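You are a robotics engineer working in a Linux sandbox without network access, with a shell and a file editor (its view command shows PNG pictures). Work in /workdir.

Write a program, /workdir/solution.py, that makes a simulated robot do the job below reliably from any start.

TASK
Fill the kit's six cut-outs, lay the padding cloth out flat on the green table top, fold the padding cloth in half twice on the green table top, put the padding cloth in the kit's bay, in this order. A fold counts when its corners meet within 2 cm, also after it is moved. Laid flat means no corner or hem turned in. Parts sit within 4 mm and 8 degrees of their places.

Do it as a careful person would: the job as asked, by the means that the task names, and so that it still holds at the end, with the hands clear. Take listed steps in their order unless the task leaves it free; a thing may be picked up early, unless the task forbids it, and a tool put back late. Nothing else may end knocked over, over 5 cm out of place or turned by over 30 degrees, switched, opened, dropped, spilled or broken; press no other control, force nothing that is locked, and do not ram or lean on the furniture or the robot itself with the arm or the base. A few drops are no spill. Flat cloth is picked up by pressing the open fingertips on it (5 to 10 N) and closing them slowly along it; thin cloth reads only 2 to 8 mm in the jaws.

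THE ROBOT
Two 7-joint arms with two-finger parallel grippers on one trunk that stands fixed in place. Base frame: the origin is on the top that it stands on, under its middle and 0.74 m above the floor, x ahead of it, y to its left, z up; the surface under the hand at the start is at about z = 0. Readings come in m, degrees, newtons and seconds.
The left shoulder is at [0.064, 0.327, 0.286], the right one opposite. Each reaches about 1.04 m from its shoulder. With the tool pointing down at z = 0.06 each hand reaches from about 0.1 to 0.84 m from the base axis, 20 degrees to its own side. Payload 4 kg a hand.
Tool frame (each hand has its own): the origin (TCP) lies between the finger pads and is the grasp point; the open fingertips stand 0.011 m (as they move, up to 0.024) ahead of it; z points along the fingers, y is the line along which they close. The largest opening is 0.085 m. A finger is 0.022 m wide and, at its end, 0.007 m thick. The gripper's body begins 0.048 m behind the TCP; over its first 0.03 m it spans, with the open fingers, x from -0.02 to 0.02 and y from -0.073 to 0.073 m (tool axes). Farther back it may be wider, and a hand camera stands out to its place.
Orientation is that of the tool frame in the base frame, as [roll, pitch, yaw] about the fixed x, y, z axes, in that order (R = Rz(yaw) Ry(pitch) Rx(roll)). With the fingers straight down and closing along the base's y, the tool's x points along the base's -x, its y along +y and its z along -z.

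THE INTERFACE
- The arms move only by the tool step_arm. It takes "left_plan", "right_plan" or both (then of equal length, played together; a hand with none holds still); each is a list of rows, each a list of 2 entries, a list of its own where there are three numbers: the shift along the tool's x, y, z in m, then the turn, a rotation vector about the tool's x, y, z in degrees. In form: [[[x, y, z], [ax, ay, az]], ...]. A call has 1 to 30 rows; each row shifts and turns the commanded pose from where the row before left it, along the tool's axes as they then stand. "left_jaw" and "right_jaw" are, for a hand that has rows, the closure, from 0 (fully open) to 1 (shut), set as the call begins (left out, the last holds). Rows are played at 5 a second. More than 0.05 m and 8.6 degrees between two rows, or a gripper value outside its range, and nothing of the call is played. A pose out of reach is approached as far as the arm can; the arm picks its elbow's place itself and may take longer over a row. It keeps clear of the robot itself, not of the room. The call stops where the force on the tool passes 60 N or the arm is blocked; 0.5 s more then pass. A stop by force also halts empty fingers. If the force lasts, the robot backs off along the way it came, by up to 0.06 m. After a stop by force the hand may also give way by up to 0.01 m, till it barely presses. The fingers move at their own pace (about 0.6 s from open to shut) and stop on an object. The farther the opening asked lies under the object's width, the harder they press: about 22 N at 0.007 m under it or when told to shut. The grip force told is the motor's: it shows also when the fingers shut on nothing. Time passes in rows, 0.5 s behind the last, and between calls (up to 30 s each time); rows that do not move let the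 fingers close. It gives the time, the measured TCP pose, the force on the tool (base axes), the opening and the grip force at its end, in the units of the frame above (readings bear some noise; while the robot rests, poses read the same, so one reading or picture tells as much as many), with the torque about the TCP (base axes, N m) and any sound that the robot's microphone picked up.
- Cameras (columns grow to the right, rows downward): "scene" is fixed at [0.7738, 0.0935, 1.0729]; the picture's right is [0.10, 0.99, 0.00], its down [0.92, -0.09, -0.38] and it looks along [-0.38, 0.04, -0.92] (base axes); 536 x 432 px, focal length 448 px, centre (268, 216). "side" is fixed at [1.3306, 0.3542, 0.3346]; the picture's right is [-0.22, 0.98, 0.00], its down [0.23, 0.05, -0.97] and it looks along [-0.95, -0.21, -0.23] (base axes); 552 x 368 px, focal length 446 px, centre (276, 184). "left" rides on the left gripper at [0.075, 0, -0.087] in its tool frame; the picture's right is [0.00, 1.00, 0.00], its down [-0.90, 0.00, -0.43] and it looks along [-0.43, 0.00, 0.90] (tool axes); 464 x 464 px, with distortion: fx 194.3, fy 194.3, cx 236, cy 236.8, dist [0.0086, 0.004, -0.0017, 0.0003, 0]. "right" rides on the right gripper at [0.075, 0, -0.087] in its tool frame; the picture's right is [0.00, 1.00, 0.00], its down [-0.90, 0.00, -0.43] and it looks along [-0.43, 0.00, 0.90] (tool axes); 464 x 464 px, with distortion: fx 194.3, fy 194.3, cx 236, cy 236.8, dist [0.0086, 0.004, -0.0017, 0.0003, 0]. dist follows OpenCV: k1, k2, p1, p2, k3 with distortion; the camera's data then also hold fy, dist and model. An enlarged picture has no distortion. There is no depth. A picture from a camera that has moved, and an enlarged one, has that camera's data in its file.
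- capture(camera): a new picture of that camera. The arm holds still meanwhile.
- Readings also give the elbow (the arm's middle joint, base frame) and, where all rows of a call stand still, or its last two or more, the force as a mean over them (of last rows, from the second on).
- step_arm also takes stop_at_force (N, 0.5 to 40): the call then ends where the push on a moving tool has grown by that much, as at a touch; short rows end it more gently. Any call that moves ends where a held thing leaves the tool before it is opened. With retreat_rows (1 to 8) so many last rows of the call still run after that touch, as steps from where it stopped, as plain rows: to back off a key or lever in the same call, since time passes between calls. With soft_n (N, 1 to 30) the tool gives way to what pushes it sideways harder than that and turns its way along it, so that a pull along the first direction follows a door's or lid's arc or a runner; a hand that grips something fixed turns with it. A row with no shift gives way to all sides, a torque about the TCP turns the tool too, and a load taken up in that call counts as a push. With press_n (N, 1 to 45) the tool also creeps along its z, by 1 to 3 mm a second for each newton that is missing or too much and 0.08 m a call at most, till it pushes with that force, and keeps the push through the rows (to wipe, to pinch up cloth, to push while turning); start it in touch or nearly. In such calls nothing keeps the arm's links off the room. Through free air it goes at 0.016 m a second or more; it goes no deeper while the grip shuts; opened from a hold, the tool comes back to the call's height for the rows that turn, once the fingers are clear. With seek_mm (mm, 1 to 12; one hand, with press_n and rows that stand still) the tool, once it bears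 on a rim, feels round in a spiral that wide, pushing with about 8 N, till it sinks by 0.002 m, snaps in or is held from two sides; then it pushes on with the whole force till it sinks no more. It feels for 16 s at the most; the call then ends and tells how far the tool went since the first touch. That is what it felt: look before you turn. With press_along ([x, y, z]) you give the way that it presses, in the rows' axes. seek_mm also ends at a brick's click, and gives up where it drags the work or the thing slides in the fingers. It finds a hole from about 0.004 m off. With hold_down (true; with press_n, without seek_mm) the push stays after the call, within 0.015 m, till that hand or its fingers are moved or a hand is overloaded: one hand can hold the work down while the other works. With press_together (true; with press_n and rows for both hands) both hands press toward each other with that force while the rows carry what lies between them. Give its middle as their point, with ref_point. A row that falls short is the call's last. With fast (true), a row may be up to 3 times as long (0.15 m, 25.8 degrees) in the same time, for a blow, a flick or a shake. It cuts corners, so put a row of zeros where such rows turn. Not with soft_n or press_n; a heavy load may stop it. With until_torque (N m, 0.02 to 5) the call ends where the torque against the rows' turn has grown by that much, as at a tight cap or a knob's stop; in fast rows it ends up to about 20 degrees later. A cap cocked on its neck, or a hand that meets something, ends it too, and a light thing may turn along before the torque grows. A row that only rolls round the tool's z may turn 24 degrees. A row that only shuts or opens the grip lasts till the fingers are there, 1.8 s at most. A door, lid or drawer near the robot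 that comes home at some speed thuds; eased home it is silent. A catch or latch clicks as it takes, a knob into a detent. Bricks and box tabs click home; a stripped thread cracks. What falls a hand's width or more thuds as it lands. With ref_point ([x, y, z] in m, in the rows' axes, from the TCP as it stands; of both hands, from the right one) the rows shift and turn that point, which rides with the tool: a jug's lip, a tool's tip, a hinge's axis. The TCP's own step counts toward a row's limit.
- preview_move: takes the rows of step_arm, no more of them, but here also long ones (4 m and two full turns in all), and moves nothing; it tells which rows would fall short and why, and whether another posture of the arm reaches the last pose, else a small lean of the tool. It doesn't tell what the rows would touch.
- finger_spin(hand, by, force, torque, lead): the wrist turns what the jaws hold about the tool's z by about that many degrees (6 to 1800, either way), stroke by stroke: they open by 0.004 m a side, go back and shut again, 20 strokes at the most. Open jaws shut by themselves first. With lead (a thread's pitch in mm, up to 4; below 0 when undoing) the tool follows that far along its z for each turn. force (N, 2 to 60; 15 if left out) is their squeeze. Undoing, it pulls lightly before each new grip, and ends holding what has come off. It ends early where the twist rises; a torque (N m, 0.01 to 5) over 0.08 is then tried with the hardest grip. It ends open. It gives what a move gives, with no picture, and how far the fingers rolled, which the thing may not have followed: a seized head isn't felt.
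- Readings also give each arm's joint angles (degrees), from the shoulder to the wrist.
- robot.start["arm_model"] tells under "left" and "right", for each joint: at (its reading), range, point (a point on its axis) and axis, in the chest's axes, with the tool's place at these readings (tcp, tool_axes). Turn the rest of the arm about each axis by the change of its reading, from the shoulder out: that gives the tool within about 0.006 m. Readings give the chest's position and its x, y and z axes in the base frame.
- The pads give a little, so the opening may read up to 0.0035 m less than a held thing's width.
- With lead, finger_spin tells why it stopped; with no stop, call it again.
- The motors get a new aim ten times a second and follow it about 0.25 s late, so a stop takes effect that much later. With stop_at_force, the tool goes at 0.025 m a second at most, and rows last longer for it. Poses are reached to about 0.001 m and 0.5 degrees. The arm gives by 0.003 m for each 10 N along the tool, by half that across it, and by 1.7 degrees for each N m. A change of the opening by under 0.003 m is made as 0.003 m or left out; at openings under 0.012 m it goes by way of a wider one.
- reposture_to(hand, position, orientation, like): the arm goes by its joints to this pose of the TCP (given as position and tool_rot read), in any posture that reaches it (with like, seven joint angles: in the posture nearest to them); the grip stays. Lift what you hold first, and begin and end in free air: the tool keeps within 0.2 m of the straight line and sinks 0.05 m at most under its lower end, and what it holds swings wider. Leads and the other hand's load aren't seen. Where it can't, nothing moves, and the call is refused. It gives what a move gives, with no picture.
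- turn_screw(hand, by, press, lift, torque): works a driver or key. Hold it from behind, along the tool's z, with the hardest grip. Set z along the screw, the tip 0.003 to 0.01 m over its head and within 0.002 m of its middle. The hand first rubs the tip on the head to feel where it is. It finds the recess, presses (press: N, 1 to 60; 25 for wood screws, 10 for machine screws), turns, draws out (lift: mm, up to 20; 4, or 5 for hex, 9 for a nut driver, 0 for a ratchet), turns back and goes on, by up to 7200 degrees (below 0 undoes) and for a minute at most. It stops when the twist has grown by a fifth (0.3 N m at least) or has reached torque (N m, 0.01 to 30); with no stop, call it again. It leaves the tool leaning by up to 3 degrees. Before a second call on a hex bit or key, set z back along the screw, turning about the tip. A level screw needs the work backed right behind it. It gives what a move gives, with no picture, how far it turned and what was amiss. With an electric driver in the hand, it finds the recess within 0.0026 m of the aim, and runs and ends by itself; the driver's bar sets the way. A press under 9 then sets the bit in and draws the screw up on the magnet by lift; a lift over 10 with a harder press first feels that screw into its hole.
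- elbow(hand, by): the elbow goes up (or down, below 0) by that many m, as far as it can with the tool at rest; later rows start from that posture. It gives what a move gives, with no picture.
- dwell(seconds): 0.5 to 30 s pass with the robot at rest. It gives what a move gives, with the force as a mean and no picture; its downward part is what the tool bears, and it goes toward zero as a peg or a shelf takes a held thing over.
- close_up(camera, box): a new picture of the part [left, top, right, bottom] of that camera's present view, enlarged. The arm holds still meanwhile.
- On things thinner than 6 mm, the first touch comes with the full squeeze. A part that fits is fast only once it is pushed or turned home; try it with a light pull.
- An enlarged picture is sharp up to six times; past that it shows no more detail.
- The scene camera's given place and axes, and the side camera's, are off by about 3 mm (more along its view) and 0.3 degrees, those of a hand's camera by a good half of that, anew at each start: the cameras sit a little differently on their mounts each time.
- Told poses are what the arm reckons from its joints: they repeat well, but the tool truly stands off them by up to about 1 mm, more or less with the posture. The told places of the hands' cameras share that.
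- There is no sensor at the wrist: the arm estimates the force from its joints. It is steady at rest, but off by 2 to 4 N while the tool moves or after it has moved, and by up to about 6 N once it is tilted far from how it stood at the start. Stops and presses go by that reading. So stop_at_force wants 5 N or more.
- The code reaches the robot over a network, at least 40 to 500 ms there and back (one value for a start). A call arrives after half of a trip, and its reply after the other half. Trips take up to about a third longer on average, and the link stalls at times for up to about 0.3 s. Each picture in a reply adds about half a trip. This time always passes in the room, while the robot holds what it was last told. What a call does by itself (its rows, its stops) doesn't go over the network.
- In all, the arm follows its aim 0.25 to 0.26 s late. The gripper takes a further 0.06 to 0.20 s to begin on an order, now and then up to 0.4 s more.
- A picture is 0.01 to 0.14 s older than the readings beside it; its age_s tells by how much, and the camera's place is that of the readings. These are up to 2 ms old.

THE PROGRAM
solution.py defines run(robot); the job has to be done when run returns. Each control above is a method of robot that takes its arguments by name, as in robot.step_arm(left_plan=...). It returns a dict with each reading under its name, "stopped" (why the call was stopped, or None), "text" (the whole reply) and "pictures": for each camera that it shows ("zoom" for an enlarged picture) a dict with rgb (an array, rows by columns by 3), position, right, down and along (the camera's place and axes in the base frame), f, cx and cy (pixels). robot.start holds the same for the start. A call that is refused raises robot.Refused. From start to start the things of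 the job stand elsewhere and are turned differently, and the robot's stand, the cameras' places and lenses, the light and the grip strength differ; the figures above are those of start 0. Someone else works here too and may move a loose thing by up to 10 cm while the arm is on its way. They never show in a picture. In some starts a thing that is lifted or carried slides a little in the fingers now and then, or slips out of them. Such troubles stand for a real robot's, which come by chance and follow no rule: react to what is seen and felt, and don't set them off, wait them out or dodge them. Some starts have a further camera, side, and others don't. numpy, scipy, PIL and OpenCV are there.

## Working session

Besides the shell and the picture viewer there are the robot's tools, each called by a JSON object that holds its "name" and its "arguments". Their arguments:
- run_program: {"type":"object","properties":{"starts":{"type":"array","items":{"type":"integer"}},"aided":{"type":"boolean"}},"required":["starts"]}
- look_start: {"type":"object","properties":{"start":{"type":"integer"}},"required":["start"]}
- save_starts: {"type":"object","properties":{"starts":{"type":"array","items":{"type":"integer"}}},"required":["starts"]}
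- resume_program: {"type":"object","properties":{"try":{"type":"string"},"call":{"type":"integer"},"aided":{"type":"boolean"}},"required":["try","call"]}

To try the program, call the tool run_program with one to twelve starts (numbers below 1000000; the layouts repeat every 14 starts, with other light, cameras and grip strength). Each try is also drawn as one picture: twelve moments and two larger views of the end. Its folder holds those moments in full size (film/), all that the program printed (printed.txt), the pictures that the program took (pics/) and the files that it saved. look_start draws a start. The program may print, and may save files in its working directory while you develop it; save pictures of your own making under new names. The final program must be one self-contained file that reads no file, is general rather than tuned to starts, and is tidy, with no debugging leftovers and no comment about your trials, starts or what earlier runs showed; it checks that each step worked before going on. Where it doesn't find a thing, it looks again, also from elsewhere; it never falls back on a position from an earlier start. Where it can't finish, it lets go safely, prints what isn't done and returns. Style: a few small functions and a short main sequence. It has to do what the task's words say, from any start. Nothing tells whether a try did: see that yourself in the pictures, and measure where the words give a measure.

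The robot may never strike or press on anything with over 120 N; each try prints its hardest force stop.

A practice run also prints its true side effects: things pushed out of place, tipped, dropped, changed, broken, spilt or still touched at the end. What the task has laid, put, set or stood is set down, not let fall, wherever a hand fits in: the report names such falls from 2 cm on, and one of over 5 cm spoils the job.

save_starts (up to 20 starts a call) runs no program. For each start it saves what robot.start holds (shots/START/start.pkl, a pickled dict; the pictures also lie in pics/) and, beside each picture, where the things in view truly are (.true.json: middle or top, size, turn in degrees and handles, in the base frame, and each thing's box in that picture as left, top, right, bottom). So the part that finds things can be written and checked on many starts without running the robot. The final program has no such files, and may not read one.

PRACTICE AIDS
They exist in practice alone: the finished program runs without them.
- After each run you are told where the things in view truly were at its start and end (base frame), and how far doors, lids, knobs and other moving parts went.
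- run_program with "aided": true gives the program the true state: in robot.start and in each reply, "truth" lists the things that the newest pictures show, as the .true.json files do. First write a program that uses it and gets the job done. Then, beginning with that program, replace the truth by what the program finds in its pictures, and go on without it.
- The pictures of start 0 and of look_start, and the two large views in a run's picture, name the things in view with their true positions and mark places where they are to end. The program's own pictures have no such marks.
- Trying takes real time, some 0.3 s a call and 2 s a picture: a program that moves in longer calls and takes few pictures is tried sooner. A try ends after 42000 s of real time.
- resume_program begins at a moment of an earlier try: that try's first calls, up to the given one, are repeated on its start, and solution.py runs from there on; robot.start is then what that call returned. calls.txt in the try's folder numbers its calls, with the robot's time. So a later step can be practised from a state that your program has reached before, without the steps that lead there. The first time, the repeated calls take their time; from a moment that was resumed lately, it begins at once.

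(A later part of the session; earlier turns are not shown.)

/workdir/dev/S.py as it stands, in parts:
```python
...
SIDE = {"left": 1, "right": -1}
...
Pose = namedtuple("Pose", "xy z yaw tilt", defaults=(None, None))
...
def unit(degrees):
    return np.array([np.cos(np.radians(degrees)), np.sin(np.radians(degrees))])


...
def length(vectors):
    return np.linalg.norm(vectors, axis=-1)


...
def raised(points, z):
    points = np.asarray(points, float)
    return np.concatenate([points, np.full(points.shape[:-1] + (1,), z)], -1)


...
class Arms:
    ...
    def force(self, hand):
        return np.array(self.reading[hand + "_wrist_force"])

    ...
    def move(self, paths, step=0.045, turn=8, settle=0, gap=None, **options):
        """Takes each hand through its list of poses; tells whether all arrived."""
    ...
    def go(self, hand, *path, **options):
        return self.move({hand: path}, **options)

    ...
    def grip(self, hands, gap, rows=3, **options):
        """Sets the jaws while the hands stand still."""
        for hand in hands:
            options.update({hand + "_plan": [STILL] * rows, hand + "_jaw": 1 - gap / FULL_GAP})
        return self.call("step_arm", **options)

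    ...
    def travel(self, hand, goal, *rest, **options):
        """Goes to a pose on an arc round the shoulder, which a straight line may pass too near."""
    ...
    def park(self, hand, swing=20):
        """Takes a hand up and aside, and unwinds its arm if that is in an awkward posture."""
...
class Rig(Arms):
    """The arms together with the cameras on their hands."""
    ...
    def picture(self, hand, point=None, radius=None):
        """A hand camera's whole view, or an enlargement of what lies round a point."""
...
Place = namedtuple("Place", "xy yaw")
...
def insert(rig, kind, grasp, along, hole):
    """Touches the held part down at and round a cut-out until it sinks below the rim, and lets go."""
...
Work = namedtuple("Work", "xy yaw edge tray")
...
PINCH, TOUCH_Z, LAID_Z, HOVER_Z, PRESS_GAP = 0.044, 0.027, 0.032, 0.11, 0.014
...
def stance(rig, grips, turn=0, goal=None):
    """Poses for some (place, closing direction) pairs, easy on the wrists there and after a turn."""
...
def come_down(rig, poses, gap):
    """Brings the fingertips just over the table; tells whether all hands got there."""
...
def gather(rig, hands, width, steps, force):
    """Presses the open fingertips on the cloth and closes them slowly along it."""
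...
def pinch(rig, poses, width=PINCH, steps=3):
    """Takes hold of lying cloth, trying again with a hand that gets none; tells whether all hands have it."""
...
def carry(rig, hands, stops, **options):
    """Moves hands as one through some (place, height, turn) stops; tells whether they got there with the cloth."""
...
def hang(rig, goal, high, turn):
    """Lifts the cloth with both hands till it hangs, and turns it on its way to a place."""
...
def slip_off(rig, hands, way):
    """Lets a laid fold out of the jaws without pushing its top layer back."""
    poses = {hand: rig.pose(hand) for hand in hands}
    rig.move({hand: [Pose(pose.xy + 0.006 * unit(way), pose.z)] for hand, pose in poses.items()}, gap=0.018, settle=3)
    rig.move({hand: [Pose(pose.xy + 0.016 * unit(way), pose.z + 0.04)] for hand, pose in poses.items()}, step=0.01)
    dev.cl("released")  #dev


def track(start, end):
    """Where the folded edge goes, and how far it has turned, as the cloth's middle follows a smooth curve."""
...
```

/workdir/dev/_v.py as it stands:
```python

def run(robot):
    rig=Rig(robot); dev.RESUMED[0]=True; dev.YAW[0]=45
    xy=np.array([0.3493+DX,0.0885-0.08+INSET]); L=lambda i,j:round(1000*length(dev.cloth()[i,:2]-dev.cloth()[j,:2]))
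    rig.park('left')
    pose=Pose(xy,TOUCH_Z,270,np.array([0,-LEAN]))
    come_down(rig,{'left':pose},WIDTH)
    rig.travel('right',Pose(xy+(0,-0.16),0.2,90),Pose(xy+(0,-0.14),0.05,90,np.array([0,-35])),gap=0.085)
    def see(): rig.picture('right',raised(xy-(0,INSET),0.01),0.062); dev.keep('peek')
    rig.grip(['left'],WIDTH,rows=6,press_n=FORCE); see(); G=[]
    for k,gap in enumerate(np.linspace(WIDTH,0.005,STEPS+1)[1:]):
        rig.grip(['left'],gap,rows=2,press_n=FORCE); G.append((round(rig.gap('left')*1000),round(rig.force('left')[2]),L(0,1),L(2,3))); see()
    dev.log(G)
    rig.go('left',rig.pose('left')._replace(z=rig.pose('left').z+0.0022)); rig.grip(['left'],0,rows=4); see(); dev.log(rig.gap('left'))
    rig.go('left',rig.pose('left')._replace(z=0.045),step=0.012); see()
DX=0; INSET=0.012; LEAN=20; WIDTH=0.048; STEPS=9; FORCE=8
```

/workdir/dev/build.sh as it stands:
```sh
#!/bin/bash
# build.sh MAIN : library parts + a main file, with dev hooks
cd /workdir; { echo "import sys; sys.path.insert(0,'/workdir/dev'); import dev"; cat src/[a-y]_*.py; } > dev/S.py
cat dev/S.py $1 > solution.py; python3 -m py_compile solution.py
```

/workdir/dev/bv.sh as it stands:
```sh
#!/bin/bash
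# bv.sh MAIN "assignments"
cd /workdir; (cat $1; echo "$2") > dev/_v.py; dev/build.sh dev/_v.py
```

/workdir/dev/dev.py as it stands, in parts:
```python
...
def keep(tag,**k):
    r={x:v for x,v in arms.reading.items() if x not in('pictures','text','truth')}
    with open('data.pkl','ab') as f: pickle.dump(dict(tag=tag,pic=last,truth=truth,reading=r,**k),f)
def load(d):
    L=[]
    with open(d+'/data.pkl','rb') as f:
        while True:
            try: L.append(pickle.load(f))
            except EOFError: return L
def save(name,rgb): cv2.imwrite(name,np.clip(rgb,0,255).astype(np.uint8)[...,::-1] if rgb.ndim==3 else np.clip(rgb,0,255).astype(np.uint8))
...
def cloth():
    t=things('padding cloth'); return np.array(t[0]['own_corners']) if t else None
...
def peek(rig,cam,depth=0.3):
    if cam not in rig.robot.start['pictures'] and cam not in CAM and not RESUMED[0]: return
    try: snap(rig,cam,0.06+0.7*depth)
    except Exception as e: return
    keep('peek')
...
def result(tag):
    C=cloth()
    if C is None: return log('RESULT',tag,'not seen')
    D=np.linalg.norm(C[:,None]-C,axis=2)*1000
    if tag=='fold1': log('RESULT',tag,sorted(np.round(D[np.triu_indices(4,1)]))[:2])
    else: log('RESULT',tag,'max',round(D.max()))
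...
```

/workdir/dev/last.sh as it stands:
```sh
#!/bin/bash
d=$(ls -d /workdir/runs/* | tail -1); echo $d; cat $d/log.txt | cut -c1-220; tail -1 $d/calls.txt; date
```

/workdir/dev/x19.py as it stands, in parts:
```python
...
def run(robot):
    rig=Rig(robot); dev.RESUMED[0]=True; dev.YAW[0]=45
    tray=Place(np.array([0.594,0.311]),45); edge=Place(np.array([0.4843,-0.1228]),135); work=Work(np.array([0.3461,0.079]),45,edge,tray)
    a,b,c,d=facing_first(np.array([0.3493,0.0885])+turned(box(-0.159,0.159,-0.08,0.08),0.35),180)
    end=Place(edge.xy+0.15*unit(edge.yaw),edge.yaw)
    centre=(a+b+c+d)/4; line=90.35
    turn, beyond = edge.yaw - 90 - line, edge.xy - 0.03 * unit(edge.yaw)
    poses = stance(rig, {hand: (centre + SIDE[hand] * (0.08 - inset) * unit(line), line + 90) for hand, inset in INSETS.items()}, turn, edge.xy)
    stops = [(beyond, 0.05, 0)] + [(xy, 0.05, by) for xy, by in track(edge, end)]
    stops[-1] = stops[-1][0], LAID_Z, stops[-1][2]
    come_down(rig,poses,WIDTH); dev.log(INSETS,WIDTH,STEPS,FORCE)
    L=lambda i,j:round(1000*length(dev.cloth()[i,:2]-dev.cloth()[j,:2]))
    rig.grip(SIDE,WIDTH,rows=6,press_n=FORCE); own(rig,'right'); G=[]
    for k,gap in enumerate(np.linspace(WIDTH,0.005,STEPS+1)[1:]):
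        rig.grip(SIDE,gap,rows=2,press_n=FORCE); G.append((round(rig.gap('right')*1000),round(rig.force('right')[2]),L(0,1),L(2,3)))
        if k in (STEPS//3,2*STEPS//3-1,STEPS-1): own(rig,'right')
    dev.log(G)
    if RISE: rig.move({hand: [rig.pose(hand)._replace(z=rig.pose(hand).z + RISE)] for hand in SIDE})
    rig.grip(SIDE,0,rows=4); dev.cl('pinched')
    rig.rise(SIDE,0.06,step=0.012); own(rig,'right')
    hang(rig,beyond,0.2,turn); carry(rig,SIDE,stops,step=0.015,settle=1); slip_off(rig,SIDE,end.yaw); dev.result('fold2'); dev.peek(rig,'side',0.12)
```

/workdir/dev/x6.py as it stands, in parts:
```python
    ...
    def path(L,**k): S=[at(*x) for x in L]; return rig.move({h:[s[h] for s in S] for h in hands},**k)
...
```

View /workdir/dev/m1.png

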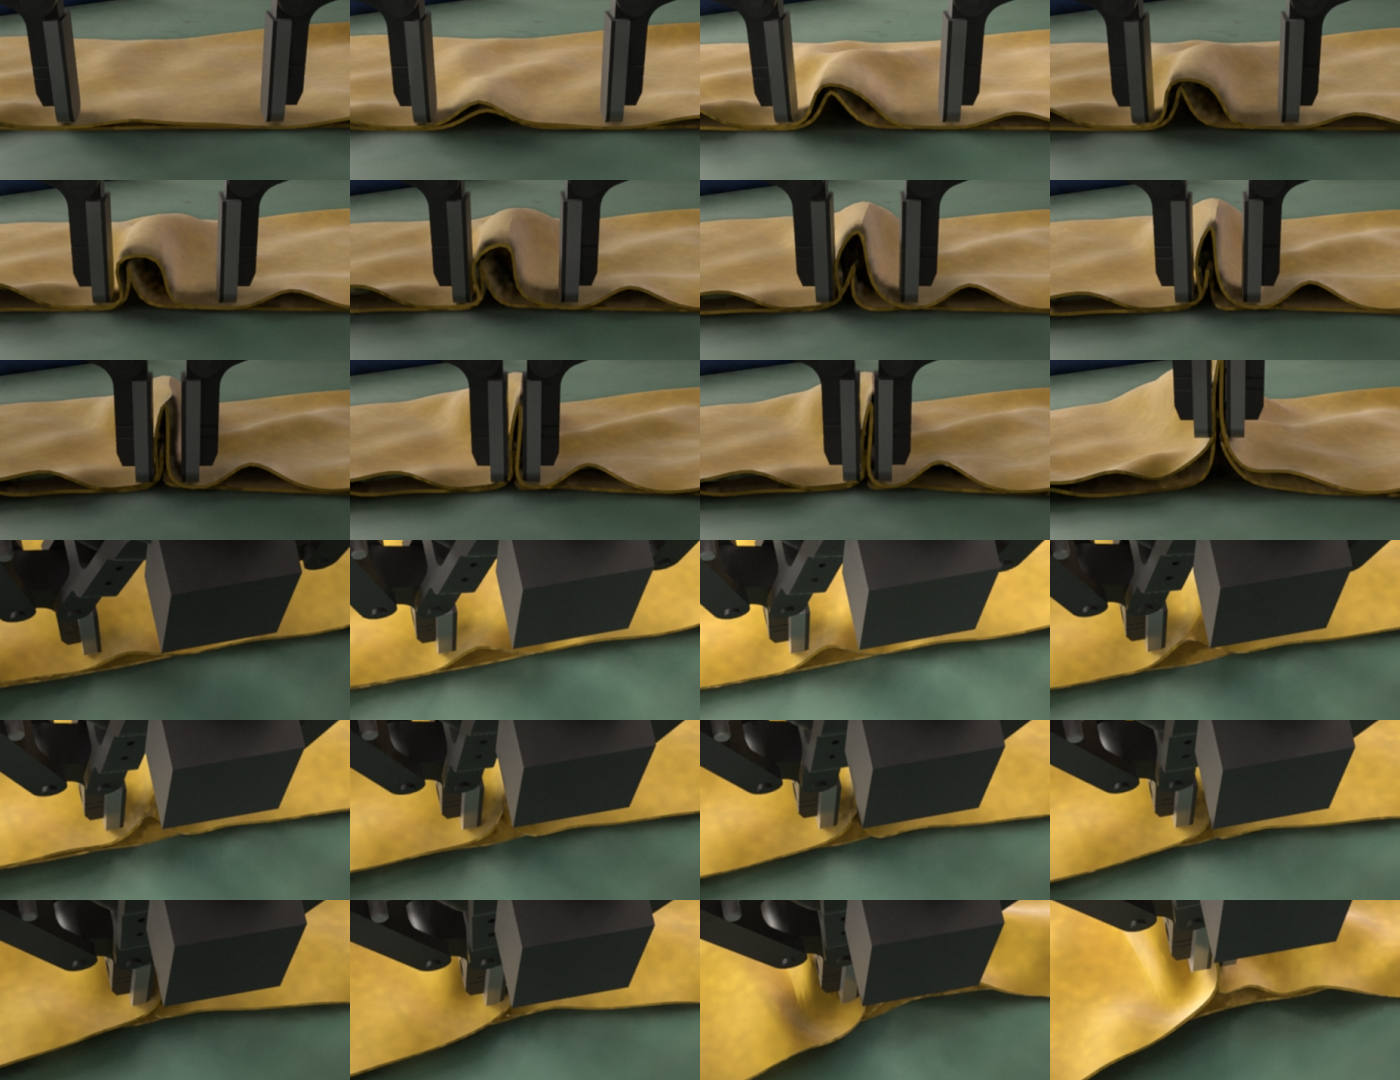

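```bash
cd /workdir; sed -i "s/; own(rig,'right'); G=\[\]/; G=[]/; /if k in (STEPS/d" dev/x19.py; dev/bv.sh dev/x19.py "INSETS={'left':0.018,'right':0.013}; WIDTH=0.072; STEPS=9; FORCE=8; RISE=0.0022"
```

```text
(no output)
```

{"name": "resume_program", "arguments": {"try": "070_start12", "call": 503, "aided": true}}

```text
start 12: the program ran to its end; ended at 1028 s after 28 calls; force stops 0; side effects: none; picture: runs/078_start12/film.png
truly, at the start (base frame, m): lashing coil middle [0.582, 0.028, 0.013], turned 34.0 degrees; small cam buckle middle [0.339, 0.238, 0.01], turned -117.0 degrees; edge guard middle [0.484, 0.169, 0.018], turned 58.0 degrees; lashing coil middle [0.416, 0.09, 0.013], turned 34.0 degrees; small cam buckle middle [0.384, -0.038, 0.01], turned 72.0 degrees; edge guard middle [0.272, 0.083, 0.018], turned -133.0 degrees; padding cloth middle [0.203, -0.084, 0.022], its own corners [[0.136, -0.167, 0.007], [0.233, -0.132, 0.001], [0.299, -0.092, 0.001], [0.157, -0.015, 0.001]], 21% lying open; green table top top [0.276, 0.163, 0.0], turned 45.0 degrees; kit's bay top [0.54, 0.365, 0.004], turned 45.0 degrees; leaflet middle [0.383, 0.561, 0.133], turned 41.0 degrees; kit tray middle [0.594, 0.311, 0.012], turned 45.0 degrees
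truly, at the end (base frame, m): lashing coil middle [0.647, 0.165, 0.029], turned 19.0 degrees; small cam buckle middle [0.698, 0.216, 0.026], turned 45.0 degrees; edge guard middle [0.746, 0.264, 0.034], turned 45.0 degrees; lashing coil middle [0.598, 0.214, 0.029], turned 19.0 degrees; small cam buckle middle [0.649, 0.265, 0.026], turned 45.0 degrees; edge guard middle [0.697, 0.311, 0.034], turned 45.0 degrees; padding cloth middle [0.364, 0.001, 0.005], its own corners [[0.355, -0.106, 0.009], [0.356, -0.098, 0.001], [0.397, -0.103, 0.006], [0.36, -0.106, 0.005]], 28% lying open; green table top top [0.276, 0.163, 0.0], turned 45.0 degrees; kit's bay top [0.54, 0.365, 0.004], turned 45.0 degrees; kit tray middle [0.594, 0.311, 0.012], turned 45.0 degrees
```

```bash
cd /workdir; dev/last.sh | grep -v preview; ROW=1 python3 dev/vw.py 4 350 cloth,peek '078_start12'
```

```text
/workdir/runs/078_start12
  985 {left:0.018 right:0.013} 0.072 9 8
 1001 [[65 10 306 310] [58 8 298 301] [48 7 289 293] [42 8 282 285] [32 8 271 275] [26 8 268 273] [18 6 263 271] [10 7 252 270] [5 9 250 268]]
 1008   # pinched (350 -326 10) (173 -151 12) (167 -130 1) (351 -325 5) open 0.42 top 0.035 sides [249 25 268 5] diag [268 249]
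 1016   gaps [0.0035 0.0044]
 1016   # hang (177 -473 55) (182 -440 56) (210 -443 23) (185 -450 53) open 0.07 top 0.208 sides [34 43 39 25] diag [54 11]
 1027   # released (176 -326 9) (182 -321 1) (208 -354 6) (180 -330 5) open 0.28 top 0.021 sides [11 42 37 6] diag [42 10]
 1027 RESULT fold2 max 42
531 1027.6 s close_up
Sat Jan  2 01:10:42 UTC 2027
```

View /workdir/dev/m1.png

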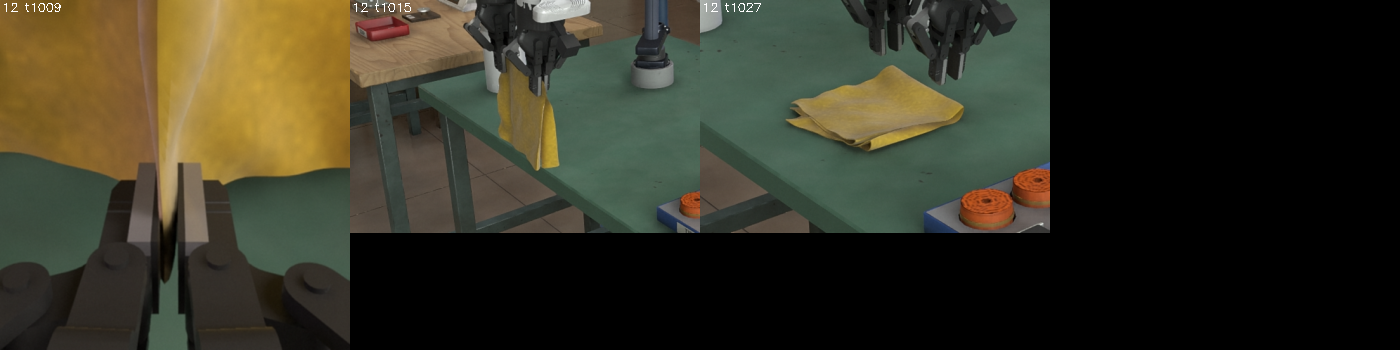

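```bash
cd /workdir; cat > dev/x21.py <<'E'

def run(robot):
    rig=Rig(robot); dev.RESUMED[0]=True; dev.YAW[0]=45
    xy=np.array([0.3493+DX,0.0885+0.08-INSET]); hem=np.array([0.3493,0.0085]); L=lambda i,j:round(1000*length(dev.cloth()[i,:2]-dev.cloth()[j,:2]))
    rig.park('left')
    pose=Pose(xy,TOUCH_Z,270)
    rig.travel('right',Pose(hem+(0,-0.16),0.2,90),Pose(hem+(0,-0.13),0.05,90,np.array([0,-35])),gap=0.085)
    def see(): rig.picture('right',raised(hem,0.02),0.09); dev.keep('peek'); dev.log(L(0,1),L(2,3),np.round(dev.cloth()[:,:2].ravel()*1000))
    pinch(rig,{'left':pose},WIDTH,6); see()
    for z,lean in ((0.04,0),(0.055,0),(0.07,0),(0.07,15),(0.085,15),(0.1,15),(0.12,15)):
        rig.go('left',Pose(xy,z,270,np.array([0,lean])),step=0.012,settle=2); see()
E
cat > dev/flip.py <<'E'
import cv2,numpy as np,sys
n,a0,a1=map(int,sys.argv[1:4]); a=cv2.imread('/workdir/dev/m1.png'); R=[a[i*n+a0:i*n+a1][::-1] for i in range(a.shape[0]//n)]; cv2.imwrite('/workdir/dev/m1.png',np.vstack(R))
E
dev/bv.sh dev/x21.py "DX=-0.002; INSET=0.012; WIDTH=0.048"
```

```text
(no output)
```

{"name": "resume_program", "arguments": {"try": "070_start12", "call": 503, "aided": true}}

```text
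start 12: the program ran to its end; ended at 1014 s after 31 calls; force stops 0; side effects: lk cloth is still touched; picture: runs/079_start12/film.png
truly, at the start (base frame, m): lashing coil middle [0.582, 0.028, 0.013], turned 34.0 degrees; small cam buckle middle [0.339, 0.238, 0.01], turned -117.0 degrees; edge guard middle [0.484, 0.169, 0.018], turned 58.0 degrees; lashing coil middle [0.416, 0.09, 0.013], turned 34.0 degrees; small cam buckle middle [0.384, -0.038, 0.01], turned 72.0 degrees; edge guard middle [0.272, 0.083, 0.018], turned -133.0 degrees; padding cloth middle [0.203, -0.084, 0.022], its own corners [[0.136, -0.167, 0.007], [0.233, -0.132, 0.001], [0.299, -0.092, 0.001], [0.157, -0.015, 0.001]], 21% lying open; green table top top [0.276, 0.163, 0.0], turned 45.0 degrees; kit's bay top [0.54, 0.365, 0.004], turned 45.0 degrees; leaflet middle [0.383, 0.561, 0.133], turned 41.0 degrees; kit tray middle [0.594, 0.311, 0.012], turned 45.0 degrees
truly, at the end (base frame, m): lashing coil middle [0.647, 0.165, 0.029], turned 19.0 degrees; small cam buckle middle [0.698, 0.216, 0.026], turned 45.0 degrees; edge guard middle [0.746, 0.264, 0.034], turned 45.0 degrees; lashing coil middle [0.598, 0.214, 0.029], turned 19.0 degrees; small cam buckle middle [0.649, 0.265, 0.026], turned 45.0 degrees; edge guard middle [0.697, 0.311, 0.034], turned 45.0 degrees; padding cloth middle [0.34, 0.11, 0.037], its own corners [[0.451, 0.071, 0.01], [0.224, 0.064, 0.012], [0.22, 0.067, 0.001], [0.453, 0.068, 0.005]], 30% lying open; green table top top [0.276, 0.163, 0.0], turned 45.0 degrees; kit's bay top [0.54, 0.365, 0.004], turned 45.0 degrees; kit tray middle [0.594, 0.311, 0.012], turned 45.0 degrees; leaflet middle [0.383, 0.561, 0.133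], turned 41.0 degrees
```

```bash
cd /workdir; dev/last.sh | grep -v preview; ROW=1 python3 dev/vw.py 4 350 cloth,peek '079_start12'; python3 dev/flip.py 350 30 330
```

```text
/workdir/runs/079_start12
  990   pressed [[left 0.0231 7.9 [-0.0986  0.4003]]]
 1001   pinched [[left 0.0035 22.9 0.0261 [0.3477 0.1562] 269.8]]
 1001   # pinched (385 -320 9) (163 -112 13) (162 -107 1) (383 -322 5) open 0.46 top 0.026 sides [303 13 308 5] diag [308 303]
 1001 303 308 [498.  46. 195.  36. 190.  39. 498.  43.]
 1003 302 309 [496.  49. 194.  35. 189.  38. 498.  45.]
 1004 299 306 [494.  50. 195.  38. 190.  41. 496.  47.]
 1006 292 299 [489.  56. 197.  42. 192.  46. 491.  53.]
 1008 291 297 [489.  57. 198.  43. 193.  47. 490.  54.]
 1010 274 281 [478.  59. 204.  47. 199.  50. 480.  56.]
 1012 257 264 [469.  63. 212.  52. 208.  56. 472.  60.]
 1014 227 233 [451.  71. 224.  64. 220.  67. 453.  68.]
534 1013.8 s close_up
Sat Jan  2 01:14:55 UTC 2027
```

View /workdir/dev/m1.png

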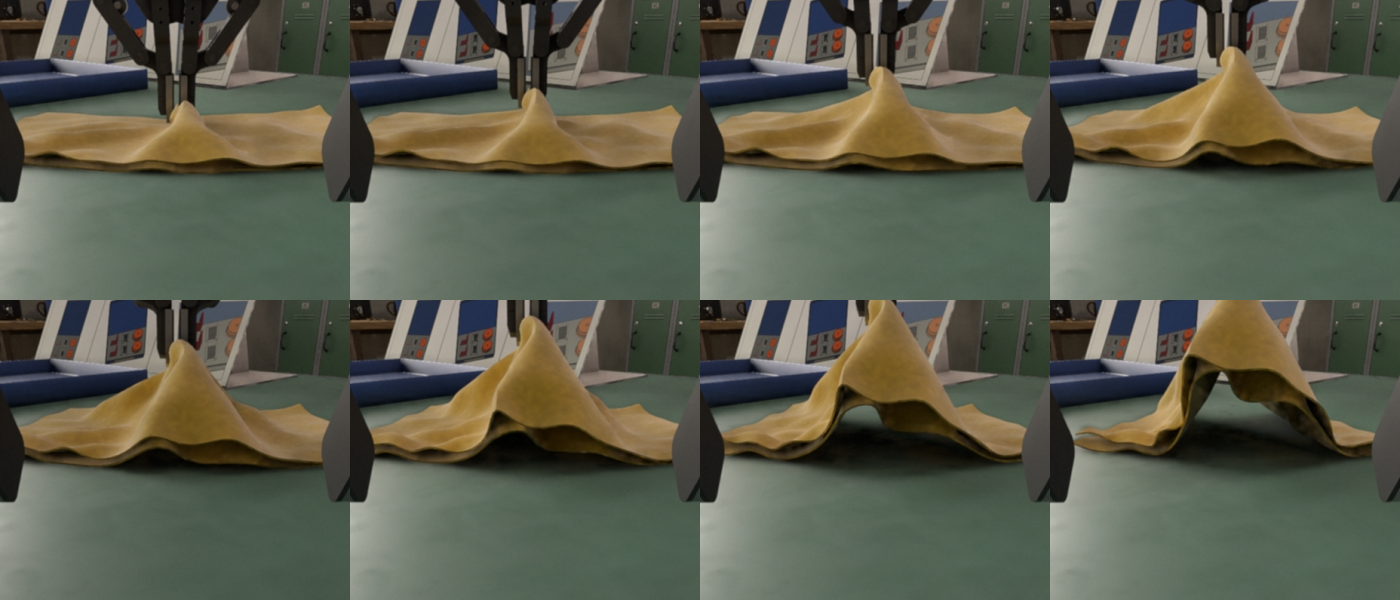

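```bash
cd /workdir; cat > dev/x22.py <<'E'

def run(robot):
    rig=Rig(robot); dev.RESUMED[0]=True; dev.YAW[0]=45
    tray=Place(np.array([0.594,0.311]),45); edge=Place(np.array([0.4843,-0.1228]),135); work=Work(np.array([0.3461,0.079]),45,edge,tray)
    end=Place(edge.xy+0.15*unit(edge.yaw),edge.yaw)
    centre=np.array([0.3493+DX,0.0885]); line=90.35
    turn, beyond = edge.yaw - 90 - line, edge.xy - 0.03 * unit(edge.yaw)
    poses = stance(rig, {hand: (centre + SIDE[hand] * (0.08 - inset) * unit(line), line + 90) for hand, inset in INSETS.items()}, turn, edge.xy)
    stops = [(beyond, 0.05, 0)] + [(xy, 0.05, by) for xy, by in track(edge, end)]
    stops[-1] = stops[-1][0], LAID_Z, stops[-1][2]
    come_down(rig,poses,WIDTH); dev.log(INSETS,WIDTH,STEPS,FORCE,LIFT,DX)
    L=lambda i,j:round(1000*length(dev.cloth()[i,:2]-dev.cloth()[j,:2]))
    rig.grip(['right'],WIDTH,rows=5,press_n=FORCE,hold_down=True)
    gather(rig,['left'],WIDTH,5,8); dev.cl('spine'); p=rig.pose('left')
    rig.go('left',p._replace(xy=p.xy-(LIFT**2/0.26)*unit(line),z=p.z+LIFT),step=0.012,settle=2); dev.cl('lifted'); G=[]
    for k,gap in enumerate(np.linspace(WIDTH,0.005,STEPS+1)[1:]):
        rig.grip(['right'],gap,rows=2,press_n=FORCE); G.append((round(rig.gap('right')*1000),round(rig.force('right')[2]),L(0,1),L(2,3)))
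    dev.log(G)
    q=rig.pose('right'); rig.go('right',q._replace(z=q.z+0.0022)); rig.grip(['right'],0,rows=4); dev.cl('pinched')
    rig.move({'left':[Pose(p.xy,0.06)],'right':[Pose(q.xy,0.06)]},step=0.012)
    hang(rig,beyond,0.2,turn); carry(rig,SIDE,stops,step=0.015,settle=1); slip_off(rig,SIDE,end.yaw); dev.result('fold2'); dev.peek(rig,'side',0.12)
E
dev/bv.sh dev/x22.py "INSETS={'left':0.012,'right':0.013}; WIDTH=0.048; STEPS=6; FORCE=8; LIFT=0.035; DX=-0.002"
```

```text
(no output)
```

{"name": "resume_program", "arguments": {"try": "070_start12", "call": 503, "aided": true}}

```text
start 12: the program ran to its end; ended at 1035 s after 33 calls; force stops 0; side effects: none; picture: runs/080_start12/film.png
truly, at the start (base frame, m): lashing coil middle [0.582, 0.028, 0.013], turned 34.0 degrees; small cam buckle middle [0.339, 0.238, 0.01], turned -117.0 degrees; edge guard middle [0.484, 0.169, 0.018], turned 58.0 degrees; lashing coil middle [0.416, 0.09, 0.013], turned 34.0 degrees; small cam buckle middle [0.384, -0.038, 0.01], turned 72.0 degrees; edge guard middle [0.272, 0.083, 0.018], turned -133.0 degrees; padding cloth middle [0.203, -0.084, 0.022], its own corners [[0.136, -0.167, 0.007], [0.233, -0.132, 0.001], [0.299, -0.092, 0.001], [0.157, -0.015, 0.001]], 21% lying open; green table top top [0.276, 0.163, 0.0], turned 45.0 degrees; kit's bay top [0.54, 0.365, 0.004], turned 45.0 degrees; leaflet middle [0.383, 0.561, 0.133], turned 41.0 degrees; kit tray middle [0.594, 0.311, 0.012], turned 45.0 degrees
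truly, at the end (base frame, m): lashing coil middle [0.647, 0.165, 0.029], turned 19.0 degrees; small cam buckle middle [0.698, 0.216, 0.026], turned 45.0 degrees; edge guard middle [0.746, 0.264, 0.034], turned 45.0 degrees; lashing coil middle [0.598, 0.214, 0.029], turned 19.0 degrees; small cam buckle middle [0.649, 0.265, 0.026], turned 45.0 degrees; edge guard middle [0.697, 0.311, 0.034], turned 45.0 degrees; padding cloth middle [0.369, -0.015, 0.004], its own corners [[0.367, -0.122, 0.015], [0.359, -0.116, 0.001], [0.371, -0.121, 0.006], [0.369, -0.121, 0.009]], 26% lying open; green table top top [0.276, 0.163, 0.0], turned 45.0 degrees; kit's bay top [0.54, 0.365, 0.004], turned 45.0 degrees; kit tray middle [0.594, 0.311, 0.012], turned 45.0 degrees
```

```bash
cd /workdir; dev/last.sh | grep -v preview
```

```text
/workdir/runs/080_start12
  985 {left:0.012 right:0.013} 0.048 6 8 0.035 -0.002
  989   pressed [[left 0.0236 7.2 [-0.3143 10.7973]]]
 1003   pinched [[left 0.0048 4 0.0273 [0.3483 0.1554] 270.6]]
 1003   # spine (376 -335 11) (162 -114 11) (159 -108 1) (375 -335 5) open 0.48 top 0.02 sides [308 12 313 6] diag [314 307]
 1004   # lifted (378 -333 8) (163 -113 12) (160 -109 1) (376 -332 5) open 0.47 top 0.051 sides [308 12 311 4] diag [313 306]
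 1013 [[38 10 301 304] [34 10 296 301] [24 9 288 292] [19 8 280 284] [11 8 279 284] [6 8 278 283]]
 1016   # pinched (359 -331 10) (165 -132 12) (163 -127 1) (359 -330 5) open 0.45 top 0.051 sides [278 12 282 5] diag [283 277]
 1024   gaps [0.0044 0.0048]
 1024   # hang (178 -471 36) (176 -441 39) (177 -456 31) (180 -457 32) open 0.06 top 0.192 sides [31 18 3 14] diag [16 19]
 1035   # released (173 -346 15) (172 -336 1) (177 -348 6) (175 -346 9) open 0.26 top 0.017 sides [17 14 4 6] diag [10 14]
 1035 RESULT fold2 max 17
536 1035.2 s close_up
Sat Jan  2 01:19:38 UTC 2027
```

```bash
cd /workdir; for r in 063_start0 063_start5 060_start6 063_start10; do echo == $r; awk '/CLOTH/{exit} {print}' runs/$r/log.txt | grep -vE "preview|tray|again|above" | tail -n 22 | cut -c1-190; done; python3 - <<'E'
import sys; sys.path.insert(0,'dev'); import dev
for r in ('063_start0','063_start5','060_start6'):
    L=[x for x in dev.load('runs/'+r) if x['tag']=='cloth']
    for t in L[0]['truth']:
        if t['name']=='edge guard': print(r,t)
E
```

```text
== 063_start0
  294   hole None [0.0001113 0]
  299   hole [[ 1.2095 -1.5952] 44.47] [0.6661 0.8205]
  301   seated [[0.2097 1.9615] 0.008354] [0.8329 0.9342] [[0.746 0.265 0.034] 45 0]
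  311   study left guard [0.7465 0.2658] 179.9 [[0.7481 0.2674] 44.7] [0.8603 0.8289]
  314   study left guard [0.7481 0.2674] 134.7 [[0.748  0.2659] 44.59] [0.9113 0.75]
  321   grip 0.0048 -0.7749 [[ -4.  -17.3  24.5] 3]
  322    stopped: stopped in row 2 (left hand): the held thing left the tool; the commanded pose is now the measured one
  331   study left guard [0.502 0.096] 180 None [0.4741 0.05263]
  361   study left guard [0.482 0.084] 150.2 None [0.4468 0.3158]
  363   study left guard [0.518 0.09 ] 150.3 None [0.4854 0.1447]
  365   study left guard [0.5   0.116] 150.3 None [0.5712 0.1316]
  367   study left guard [0.494 0.076] 150.2 None [0.4772 0.25]
  369   study left guard [0.496 0.112] 150.2 None [0.5747 0.25]
  372   study left guard [0.746 0.264] 150.2 [[0.7466 0.2668] 41.86] [0.9177 0.9079]
  375   study left guard [0.7466 0.2668] 221.9 [[0.7463 0.267 ] 41.84] [0.82 0.9211]
  379   study left guard [0.526 0.092] 213 None [0.5461 0.4868]
  381   study left guard [0.528 0.084] 212.4 None [0.4918 0.4079]
  384   study left guard [0.75  0.268] 212.2 [[0.7463 0.267 ] 41.52] [0.8234 0.8421]
  386   study left guard [0.7463 0.267 ] 221.5 [[0.7462 0.2669] 41.59] [0.8196 0.8684]
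  388   study left guard [0.748 0.262] 221.3 [[0.7465 0.2671] 41.78] [0.8397 0.9342]
  390   study left guard [0.7465 0.2671] 221.8 [[0.7465 0.2668] 41.58] [0.8164 0.9079]
  390 FAILED no loose guard was found
== 063_start5
  318   study left guard [0.254 0.06 ] 150.1 [[0.2457 0.0704] 120.8] [0.5022 0.7105]
  321   study left guard [0.2457 0.0704] 210.8 None [0.4605 0.6184]
  332   study left guard [0.27  0.082] 150.4 None [0.4786 0.6316]
  334   study left guard [0.266 0.094] 150.1 None [0.4571 0.5658]
  339   study left guard [0.748 0.264] 150 [[0.7484 0.2642] 44.39] [0.8753 0.7237]
  341   study left guard [0.7484 0.2642] 134.4 [[0.7482 0.2641] 44.3] [0.9096 0.7237]
  345   study left guard [0.29  0.058] 134.7 [[0.245  0.0709] 120.5] [0.5267 0.6974]
  347   study left guard [0.245  0.0709] 120.5 [[0.2457 0.0705] 120.6] [0.4967 0.6974]
  351   study left guard [0.2457 0.0705] 210.6 None [0.4576 0.6184]
  356   study left guard [0.75  0.264] 210.8 [[0.7483 0.2671] 43.98] [0.822 0.6974]
  358   study left guard [0.7483 0.2671] 224 [[0.7484 0.2672] 43.96] [0.8192 0.7105]
  360   study left guard [0.746 0.262] 223.5 [[0.7479 0.2672] 43.95] [0.83 0.7105]
  362   study left guard [0.7479 0.2672] 223.9 [[0.7482 0.2673] 43.98] [0.8129 0.7105]
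  364   study left guard [0.758 0.262] 223.9 [[0.7487 0.2674] 43.81] [0.8091 0.7105]
  368   study left guard [0.7487 0.2674] 133.8 [[0.7478 0.2644] 44.38] [0.8975 0.75]
  370   study left guard [0.74  0.248] 133.8 [[0.7473 0.2633] 43.97] [0.933 0.9079]
  372   study left guard [0.7473 0.2633] 134 [[0.7481 0.2643] 44.24] [0.913 0.75]
  374   study left guard [0.72  0.242] 133.8 [[0.746  0.2632] 44.34] [0.8866 0.8947]
  376   study left guard [0.746  0.2632] 134.3 [[0.748  0.2641] 44.43] [0.9112 0.75]
  378   study left guard [0.778 0.234] 134.3 [[0.7488 0.2633] 43.35] [0.8094 0.7632]
  380   study left guard [0.7488 0.2633] 133.4 [[0.7481 0.264 ] 44.3] [0.9116 0.75]
  380 FAILED no loose guard was found
== 060_start6
  323   TAP [0 0] 2.3
  326   seated [[ 0.2107 -0.2387] 0.2703] [0.9061 0.8553] [[0.439 0.614 0.034] 90 0]
  326 FILL guard -0.0718
  350   study right guard [0.216 0.15 ] 199.7 [[0.2146 0.1576] 199.6] [0.9074 1]
  352   study right guard [0.2146 0.1576] 199.7 [[0.2149 0.1575] 199.7] [0.9189 0.9605]
  360   grip 0.0048 0.3164 [[ -2.3 -18.1  20.1] 0]
  385   study left guard [0.296 0.072] 89.9 [[0.2938 0.0753] 199.7] [0.7916 0.9079]
  388   study left guard [0.2938 0.0753] 19.66 [[0.294  0.0758] 199.6] [0.8341 0.9737]
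  394   grip 0.0048 -0.7687 [[  5.  -17.6  20.3] 0]
  396    stopped: stopped in row 1 (left hand): the held thing left the tool; the commanded pose is now the measured one
  396   hole None [0.0001097 0]
  404   hole [[-0.2953 -5.1527] 89.93] [0.6709 0.9359]
  406   seated [[0.567  1.4428] 0.2258] [0.8644 1] [[0.439 0.614 0.034] 90 0]
  417   study left guard [0.4388 0.6136] 180 [[0.4397 0.6146] 90.17] [0.887 0.9211]
  419   study left guard [0.4397 0.6146] 180.2 [[0.44   0.6148] 90.29] [0.889 0.9211]
  425   grip 0.0048 0.34 [[ -3.5 -17.7  27.1] 0]
  442   study left guard [0.418 0.26 ] 180.1 [[0.4138 0.2614] 89.82] [0.9172 0.9737]
  444   study left guard [0.4138 0.2614] 179.8 [[0.414  0.2615] 90.25] [0.9129 1]
  450   grip 0.0048 -0.1851 [[ -5.  -17.7  19. ] 0]
  457   hole [[-0.3492 -1.6342] 90.04] [0.8997 1]
  464   TAP [0 0] -0.5
  468   seated [[ 0.3598 -0.4827] 0.0146] [0.9073 0.9342] [[0.372 0.614 0.034] 90 0]
== 063_start10
  313   study left buckle [0.662 0.26 ] 135.1 [[0.6968 0.2179] 224.9] [0.5042 0.6842]
  315   study left buckle [0.6968 0.2179] 134.9 [[0.6988 0.2157] 44.77] [0.5183 0.8421]
  316   study left buckle [0.7   0.216] 135 [[0.7001 0.2142] 45.05] [0.5464 0.8158]
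  318   study left buckle [0.7001 0.2142] 135 [[0.7001 0.214 ] 44.89] [0.5178 0.8421]
  318 FAILED no loose buckle was found
  324 FILL guard -0.1405
  331   study left guard [0.438 0.218] 180.2 [[0.4307 0.2227] 182.7] [0.921 0.9605]
  332   study left guard [0.4307 0.2227] 182.7 [[0.4303 0.2223] 182.9] [0.9444 0.9737]
  338   grip 0.0047 -0.6919 [[-5.3 16.5 19.3] 0]
  344   hole [[-0.7776  1.011 ] 44.76] [0.912 1]
  352   TAP [0 0] 0
  356   seated [[-0.0726 -0.4299] -0.3457] [0.8792 0.9605] [[0.747 0.265 0.034] 45 0]
  356 FILL guard -0.0718
  366   study left guard [ 0.256 -0.106] 89.8 [[ 0.251  -0.1069] 312.9] [0.8311 0.7895]
  369   study left guard [ 0.251  -0.1069] 132.9 [[ 0.2512 -0.1071] 312.7] [0.7942 0.6974]
  374   grip 0.0047 0.784 [[  5.5 -18.   19.6] 0]
  384   hole [[-0.2244  0.6898] 44.68] [0.8943 0.9872]
  390   TAP [0 0] 10.5
  393   TAP [0. 4.] 10.9
  397   TAP [0 0] 10.7
  402   TAP [1.3 0. ] 3
  406   seated [[-0.448   0.4981] -0.05063] [0.8018 0.9737] [[0.696 0.313 0.034] 45 0]
063_start0 {'name': 'edge guard', 'centre': [0.746, 0.267, 0.042], 'size': [0.04, 0.04, 0.035], 'yaw': 42.0, 'tilt': 0, 'foot_top_z': [0.024, 0.059]}
063_start0 {'name': 'edge guard', 'centre': [0.497, 0.093, 0.004], 'size': [0.04, 0.04, 0.035], 'yaw': -155.0, 'tilt': 90, 'foot_top_z': [-0.025, 0.032]}
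063_start5 {'name': 'edge guard', 'centre': [0.246, 0.068, 0.02], 'size': [0.04, 0.04, 0.035], 'yaw': -149.0, 'tilt': 90, 'foot_top_z': [0.0, 0.04]}
063_start5 {'name': 'edge guard', 'centre': [0.746, 0.265, 0.034], 'size': [0.04, 0.04, 0.035], 'yaw': 44.0, 'tilt': 0, 'foot_top_z': [0.016, 0.051]}
060_start6 {'name': 'edge guard', 'centre': [0.296, 0.093, 0.02], 'size': [0.04, 0.04, 0.035], 'yaw': 150.0, 'tilt': 90, 'foot_top_z': [0.0, 0.04]}
060_start6 {'name': 'edge guard', 'centre': [0.372, 0.614, 0.034], 'size': [0.04, 0.04, 0.035], 'yaw': 90.0, 'tilt': 0, 'foot_top_z': [0.016, 0.051]}
```

```bash
cd /workdir; for d in runs/*; do [ -f $d/log.txt ] && awk -v d=$d '/CLOTH/{exit} /FILL/{k=$3} /  grip/{g=$0} /held thing left/{print d,k,"|",g,"|",$1,$5,$6}' $d/log.txt; done | grep -v "|  |" | cut -c1-150; grep -c "  grip" runs/06[03]_*/log.txt | tr '\n' ' '; python3 - <<'E'
import sys; sys.path.insert(0,'dev'); import dev, cv2, numpy as np
T=[]
for r,t0 in (('063_start0',331),('063_start0',365),('063_start5',318),('063_start5',321),('063_start5',347)):
    L=[x for x in dev.load('runs/'+r) if x['tag']=='part']
    x=min(L,key=lambda x:abs(x['reading']['time']-t0)); T.append(cv2.resize(np.asarray(x['pic']['rgb']),(280,280)))
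dev.save('dev/m1.png',np.hstack(T))
E
```

```text
runs/041_start6 buckle |    88   grip 0.0341 0.2937 [[ 4.  -0.  21.6] 0] | 90 row 2
runs/043_start13 buckle |   155   grip 0.034 0.07249 [[ 1.   0.5 20.1] 0] | 159 row 9
runs/043_start6 guard |   253   grip 0.0048 0.3718 [[ -2.9 -17.1  18.3] 0] | 255 row 5
runs/043_start6 guard |   337   grip 0.0048 -0.6663 [[ -6.7 -17.5  19.6] 0] | 340 row 7
runs/043_start6 guard |   406   grip 0.0048 -0.9341 [[  4.7 -17.2  19.7] 0] | 411 row 18
runs/044_start0 coil |    53   grip 0.0543 0.0715 [[ 0.6 -0.  16.8] 0] | 55 row 2
runs/044_start0 buckle |   149   grip 0.0341 -0.1216 [[ 0.1  0.1 21.1] 0] | 152 row 7
runs/044_start0 buckle |   213   grip 0.0341 -0.2641 [[-0.  -0.4 20.6] 0] | 214 row 2
runs/044_start2 coil |    86   grip 0.0545 -0.4134 [[ 1.1 -1.7 17.2] 0] | 91 row 16
runs/044_start6 buckle |   119   grip 0.0341 -0.1094 [[ 3.7  0.2 20.9] 0] | 121 row 1
runs/044_start6 buckle |   234   grip 0.0341 -0.6696 [[-1.4  0.4 20.7] 0] | 236 row 1
runs/044_start6 buckle |   300   grip 0.0341 -0.8211 [[-0.1 -0.1 20.8] 0] | 304 row 11
runs/052_start0 coil |    54   grip 0.0543 -0.1105 [[-0.5 -0.3 15.7] 0] | 58 row 10
runs/052_start0 buckle |   150   grip 0.0341 -0.1106 [[-0.9 -0.2 21.4] 0] | 152 row 2
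runs/052_start13 buckle |   159   grip 0.034 0.02311 [[ 0.7  0.4 21.1] 0] | 163 row 9
runs/052_start13 guard |   277   grip 0.0048 -0.4869 [[  3.4 -18.4  19.8] 0] | 280 row 6
runs/052_start6 buckle |   220   grip 0.0341 -0.5734 [[ 0.3  0.2 21.2] 0] | 230 row 6
runs/060_start1 buckle |   100   grip 0.0341 -0.5711 [[-1.6  0.4 21.8] 0] | 103 row 6
runs/060_start10 coil |   106   grip 0.0545 -0.1987 [[-0.9 -0.5 16.5] 0] | 110 row 12
runs/060_start13 coil |    91   grip 0.054 0.8968 [[ 1.3  0.6 16.1] 0] | 94 row 5
runs/060_start6 buckle |   191   grip 0.0341 0.2804 [[ 0.2  0.3 20.6] 0] | 196 row 11
runs/060_start6 guard |   394   grip 0.0048 -0.7687 [[  5.  -17.6  20.3] 0] | 396 row 1
runs/063_start0 guard |   290   grip 0.0048 -0.1999 [[  4.5 -17.4  19.7] 0] | 294 row 11
runs/063_start0 guard |   321   grip 0.0048 -0.7749 [[ -4.  -17.3  24.5] 3] | 322 row 2
runs/063_start10 coil |   115   grip 0.0545 0.2785 [[-0.1 -0.5 16.6] 0] | 120 row 14
runs/063_start10 buckle |   228   grip 0.034 0.5645 [[ 0.3 -0.9 21.4] 0] | 240 row 6
runs/063_start12 buckle |   163   grip 0.0341 0.262 [[ 0.8 -0.2 20.4] 0] | 165 row 3
runs/063_start5 guard |   269   grip 0.0048 -0.4876 [[  3.7 -17.2  19.6] 0] | 273 row 9
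runs/063_start7 guard |   225   grip 0.0048 -0.1035 [[ -5.1 -17.1  19. ] 0] | 227 row 2
runs/060_start0/log.txt:6 runs/060_start1/log.txt:7 runs/060_start10/log.txt:7 runs/060_start12/log.txt:6 runs/060_start13/log.txt:8 runs/060_start2/log.txt:7 runs/060_start3/log.txt:9 runs/060_start4/log.txt:6 runs/060_start5/log.txt:6 runs/060_start6/log.txt:12 runs/060_start7/log.txt:6 runs/060_start9/log.txt:6 runs/063_start0/log.txt:8 runs/063_start1/log.txt:6 runs/063_start10/log.txt:8 runs/063_start12/log.txt:7 runs/063_start13/log.txt:7 runs/063_start2/log.txt:7 runs/063_start3/log.txt:9 runs/063_start4/log.txt:7 runs/063_start5/log.txt:6 runs/063_start7/log.txt:7 runs/063_start8/log.txt:6 runs/063_start9/log.txt:7 
```

View /workdir/dev/m1.png

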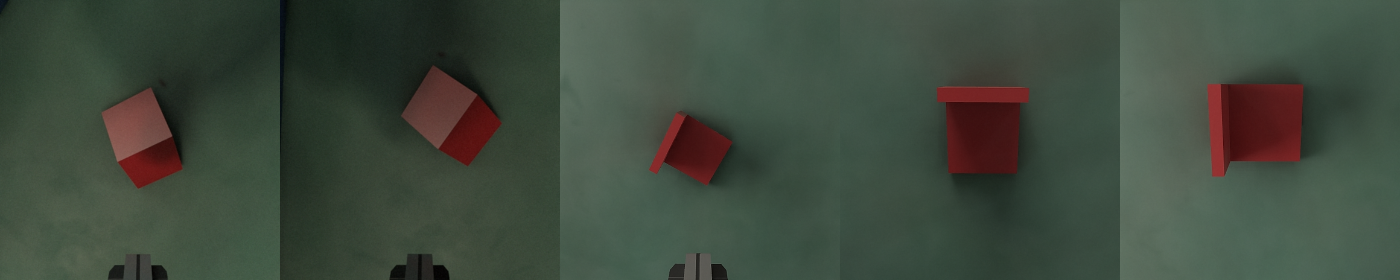

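```bash
cd /workdir; python3 - <<'E'
import re,glob,numpy as np
for k in ('coil','buckle','guard'):
    S=[]
    for f in glob.glob('runs/06[03]_*/log.txt'):
        if k=='guard' and re.search('063_start[05]/|060_start6/',f): continue
        for l in open(f):
            m=re.search(r'study \w+ %s .*\] \[([-\d.e]+) ([-\d.e]+)\]$'%k,l)
            if m and 'None' not in l: S.append((float(m[1]),float(m[2])))
    S=np.array(S); print(k,len(S),np.sort(S[:,0])[:8],np.sort(S[:,1])[:8])
H=[(float(m[1]),float(m[2])) for f in glob.glob('runs/06[03]_*/log.txt') for l in open(f) for m in [re.search(r' hole \[.*\] \[([-\d.e]+) ([-\d.e]+)\]$',l)] if m]
print(np.sort(np.array(H),0)[:8].T)
E
grep -h " tray" runs/06[03]_*/log.txt | awk '{print $3}' | sort | head -12 | tr '\n' ' '; grep -c COVERED runs/06[03]_*/log.txt | grep -v ":0"; python3 - <<'E'
import pickle
s=pickle.load(open('/workdir/shots/0/start.pkl','rb')); print([j['range'] for j in s['arm_model']['left']['joints']] if 'joints' in s['arm_model']['left'] else s['arm_model']['left'])
E
grep -E "held thing|  grip" runs/063_start0/log.txt | head -20 | cut -c1-80; grep -nE "^.* (32[2-9]|33[01])\." runs/063_start0/calls.txt | head -5;  grep -E " (27[3-9]|28[01])\." runs/063_start5/calls.txt | head
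```

```text
coil 123 [0.8679 0.8707 0.8741 0.8743 0.8778 0.8781 0.8788 0.8791] [0.8611 0.9167 0.9444 0.9444 0.9444 0.9444 0.9722 0.9722]
buckle 142 [0.5042 0.505  0.5127 0.5152 0.5158 0.517  0.5178 0.5183] [0.6842 0.7632 0.7895 0.8158 0.8158 0.8158 0.8158 0.8158]
guard 102 [0.7526 0.7566 0.7624 0.7719 0.7756 0.7798 0.7839 0.7858] [0.6974 0.7368 0.7368 0.7895 0.7895 0.8158 0.8158 0.8289]
[[0.6522 0.6661 0.6709 0.7313 0.7601 0.7619 0.7629 0.7673]
 [0.6111 0.7317 0.7439 0.7439 0.7561 0.7561 0.7561 0.7561]]
0.7432 0.7521 0.7532 0.775 0.7783 0.7863 0.7903 0.7927 0.7942 0.7959 0.7959 0.7979 {'at': [123.55, -44.53, 71.93, 92.61, 42.68, 100.61, 131.52], 'range': [[-175.0, 175.0], [-126.0, 126.0], [-175.0, 175.0], [2.0, 145.0], [-175.0, 175.0], [-117.0, 117.0], [-175.0, 175.0]], 'point': [[0.06, 0.33, -0.1283], [0.0645, 0.327, 0.0], [0.1513, 0.4465, 0.15], [0.2288, 0.5669, 0.3042], [0.3606, 0.4111, 0.347], [0.4296, 0.333, 0.3666], [0.4294, 0.3328, 0.1991]], 'axis': [[0.0, 0.0, -1.0], [0.8334, -0.5527, 0.0], [0.3876, 0.5844, 0.7129], [0.6331, 0.3934, -0.6667], [0.6517, -0.7356, 0.1848], [0.7486, 0.6631, -0.0005], [0.0, -0.0008, -1.0]], 'slides': [False, False, False, False, False, False, False], 'tcp': [0.4294, 0.3326, 0.0571], 'tool_axes': [[-1.0, -0.0002, 0.0], [-0.0002, 1.0, -0.0008], [0.0, -0.0008, -1.0]]}
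   54   grip 0.0543 -1.171 [[-0.9 -0.3 15.6] 0]
   98   grip 0.0543 1.026 [[ 0.1 -0.1 16.4] 0]
  134   grip 0 -0.1628 [[-41.4 -66.4  21.1] 0]
  153   grip 0.0341 0.9406 [[ 1.4  0.1 20.6] 0]
  187   grip 0.0341 0.3254 [[ 0.1 -0.3 21. ] 0]
  224   grip 0.0048 -0.3499 [[-5.5 17.5 19.8] 0]
  290   grip 0.0048 -0.1999 [[  4.5 -17.4  19.7] 0]
  294    stopped: stopped in row 11 (left hand): the held thing left the tool; t
  321   grip 0.0048 -0.7749 [[ -4.  -17.3  24.5] 3]
  322    stopped: stopped in row 2 (left hand): the held thing left the tool; th
  441    stopped: stopped in row 1 (left hand): the held thing left the tool; th
170:170 322.4 s step_arm
171:171 324.3 s step_arm
172:172 325.4 s step_arm
173:173 328.3 s step_arm
174:174 328.7 s capture
139 273.1 s step_arm
140 273.5 s close_up
141 280.0 s step_arm
142 280.3 s close_up
```

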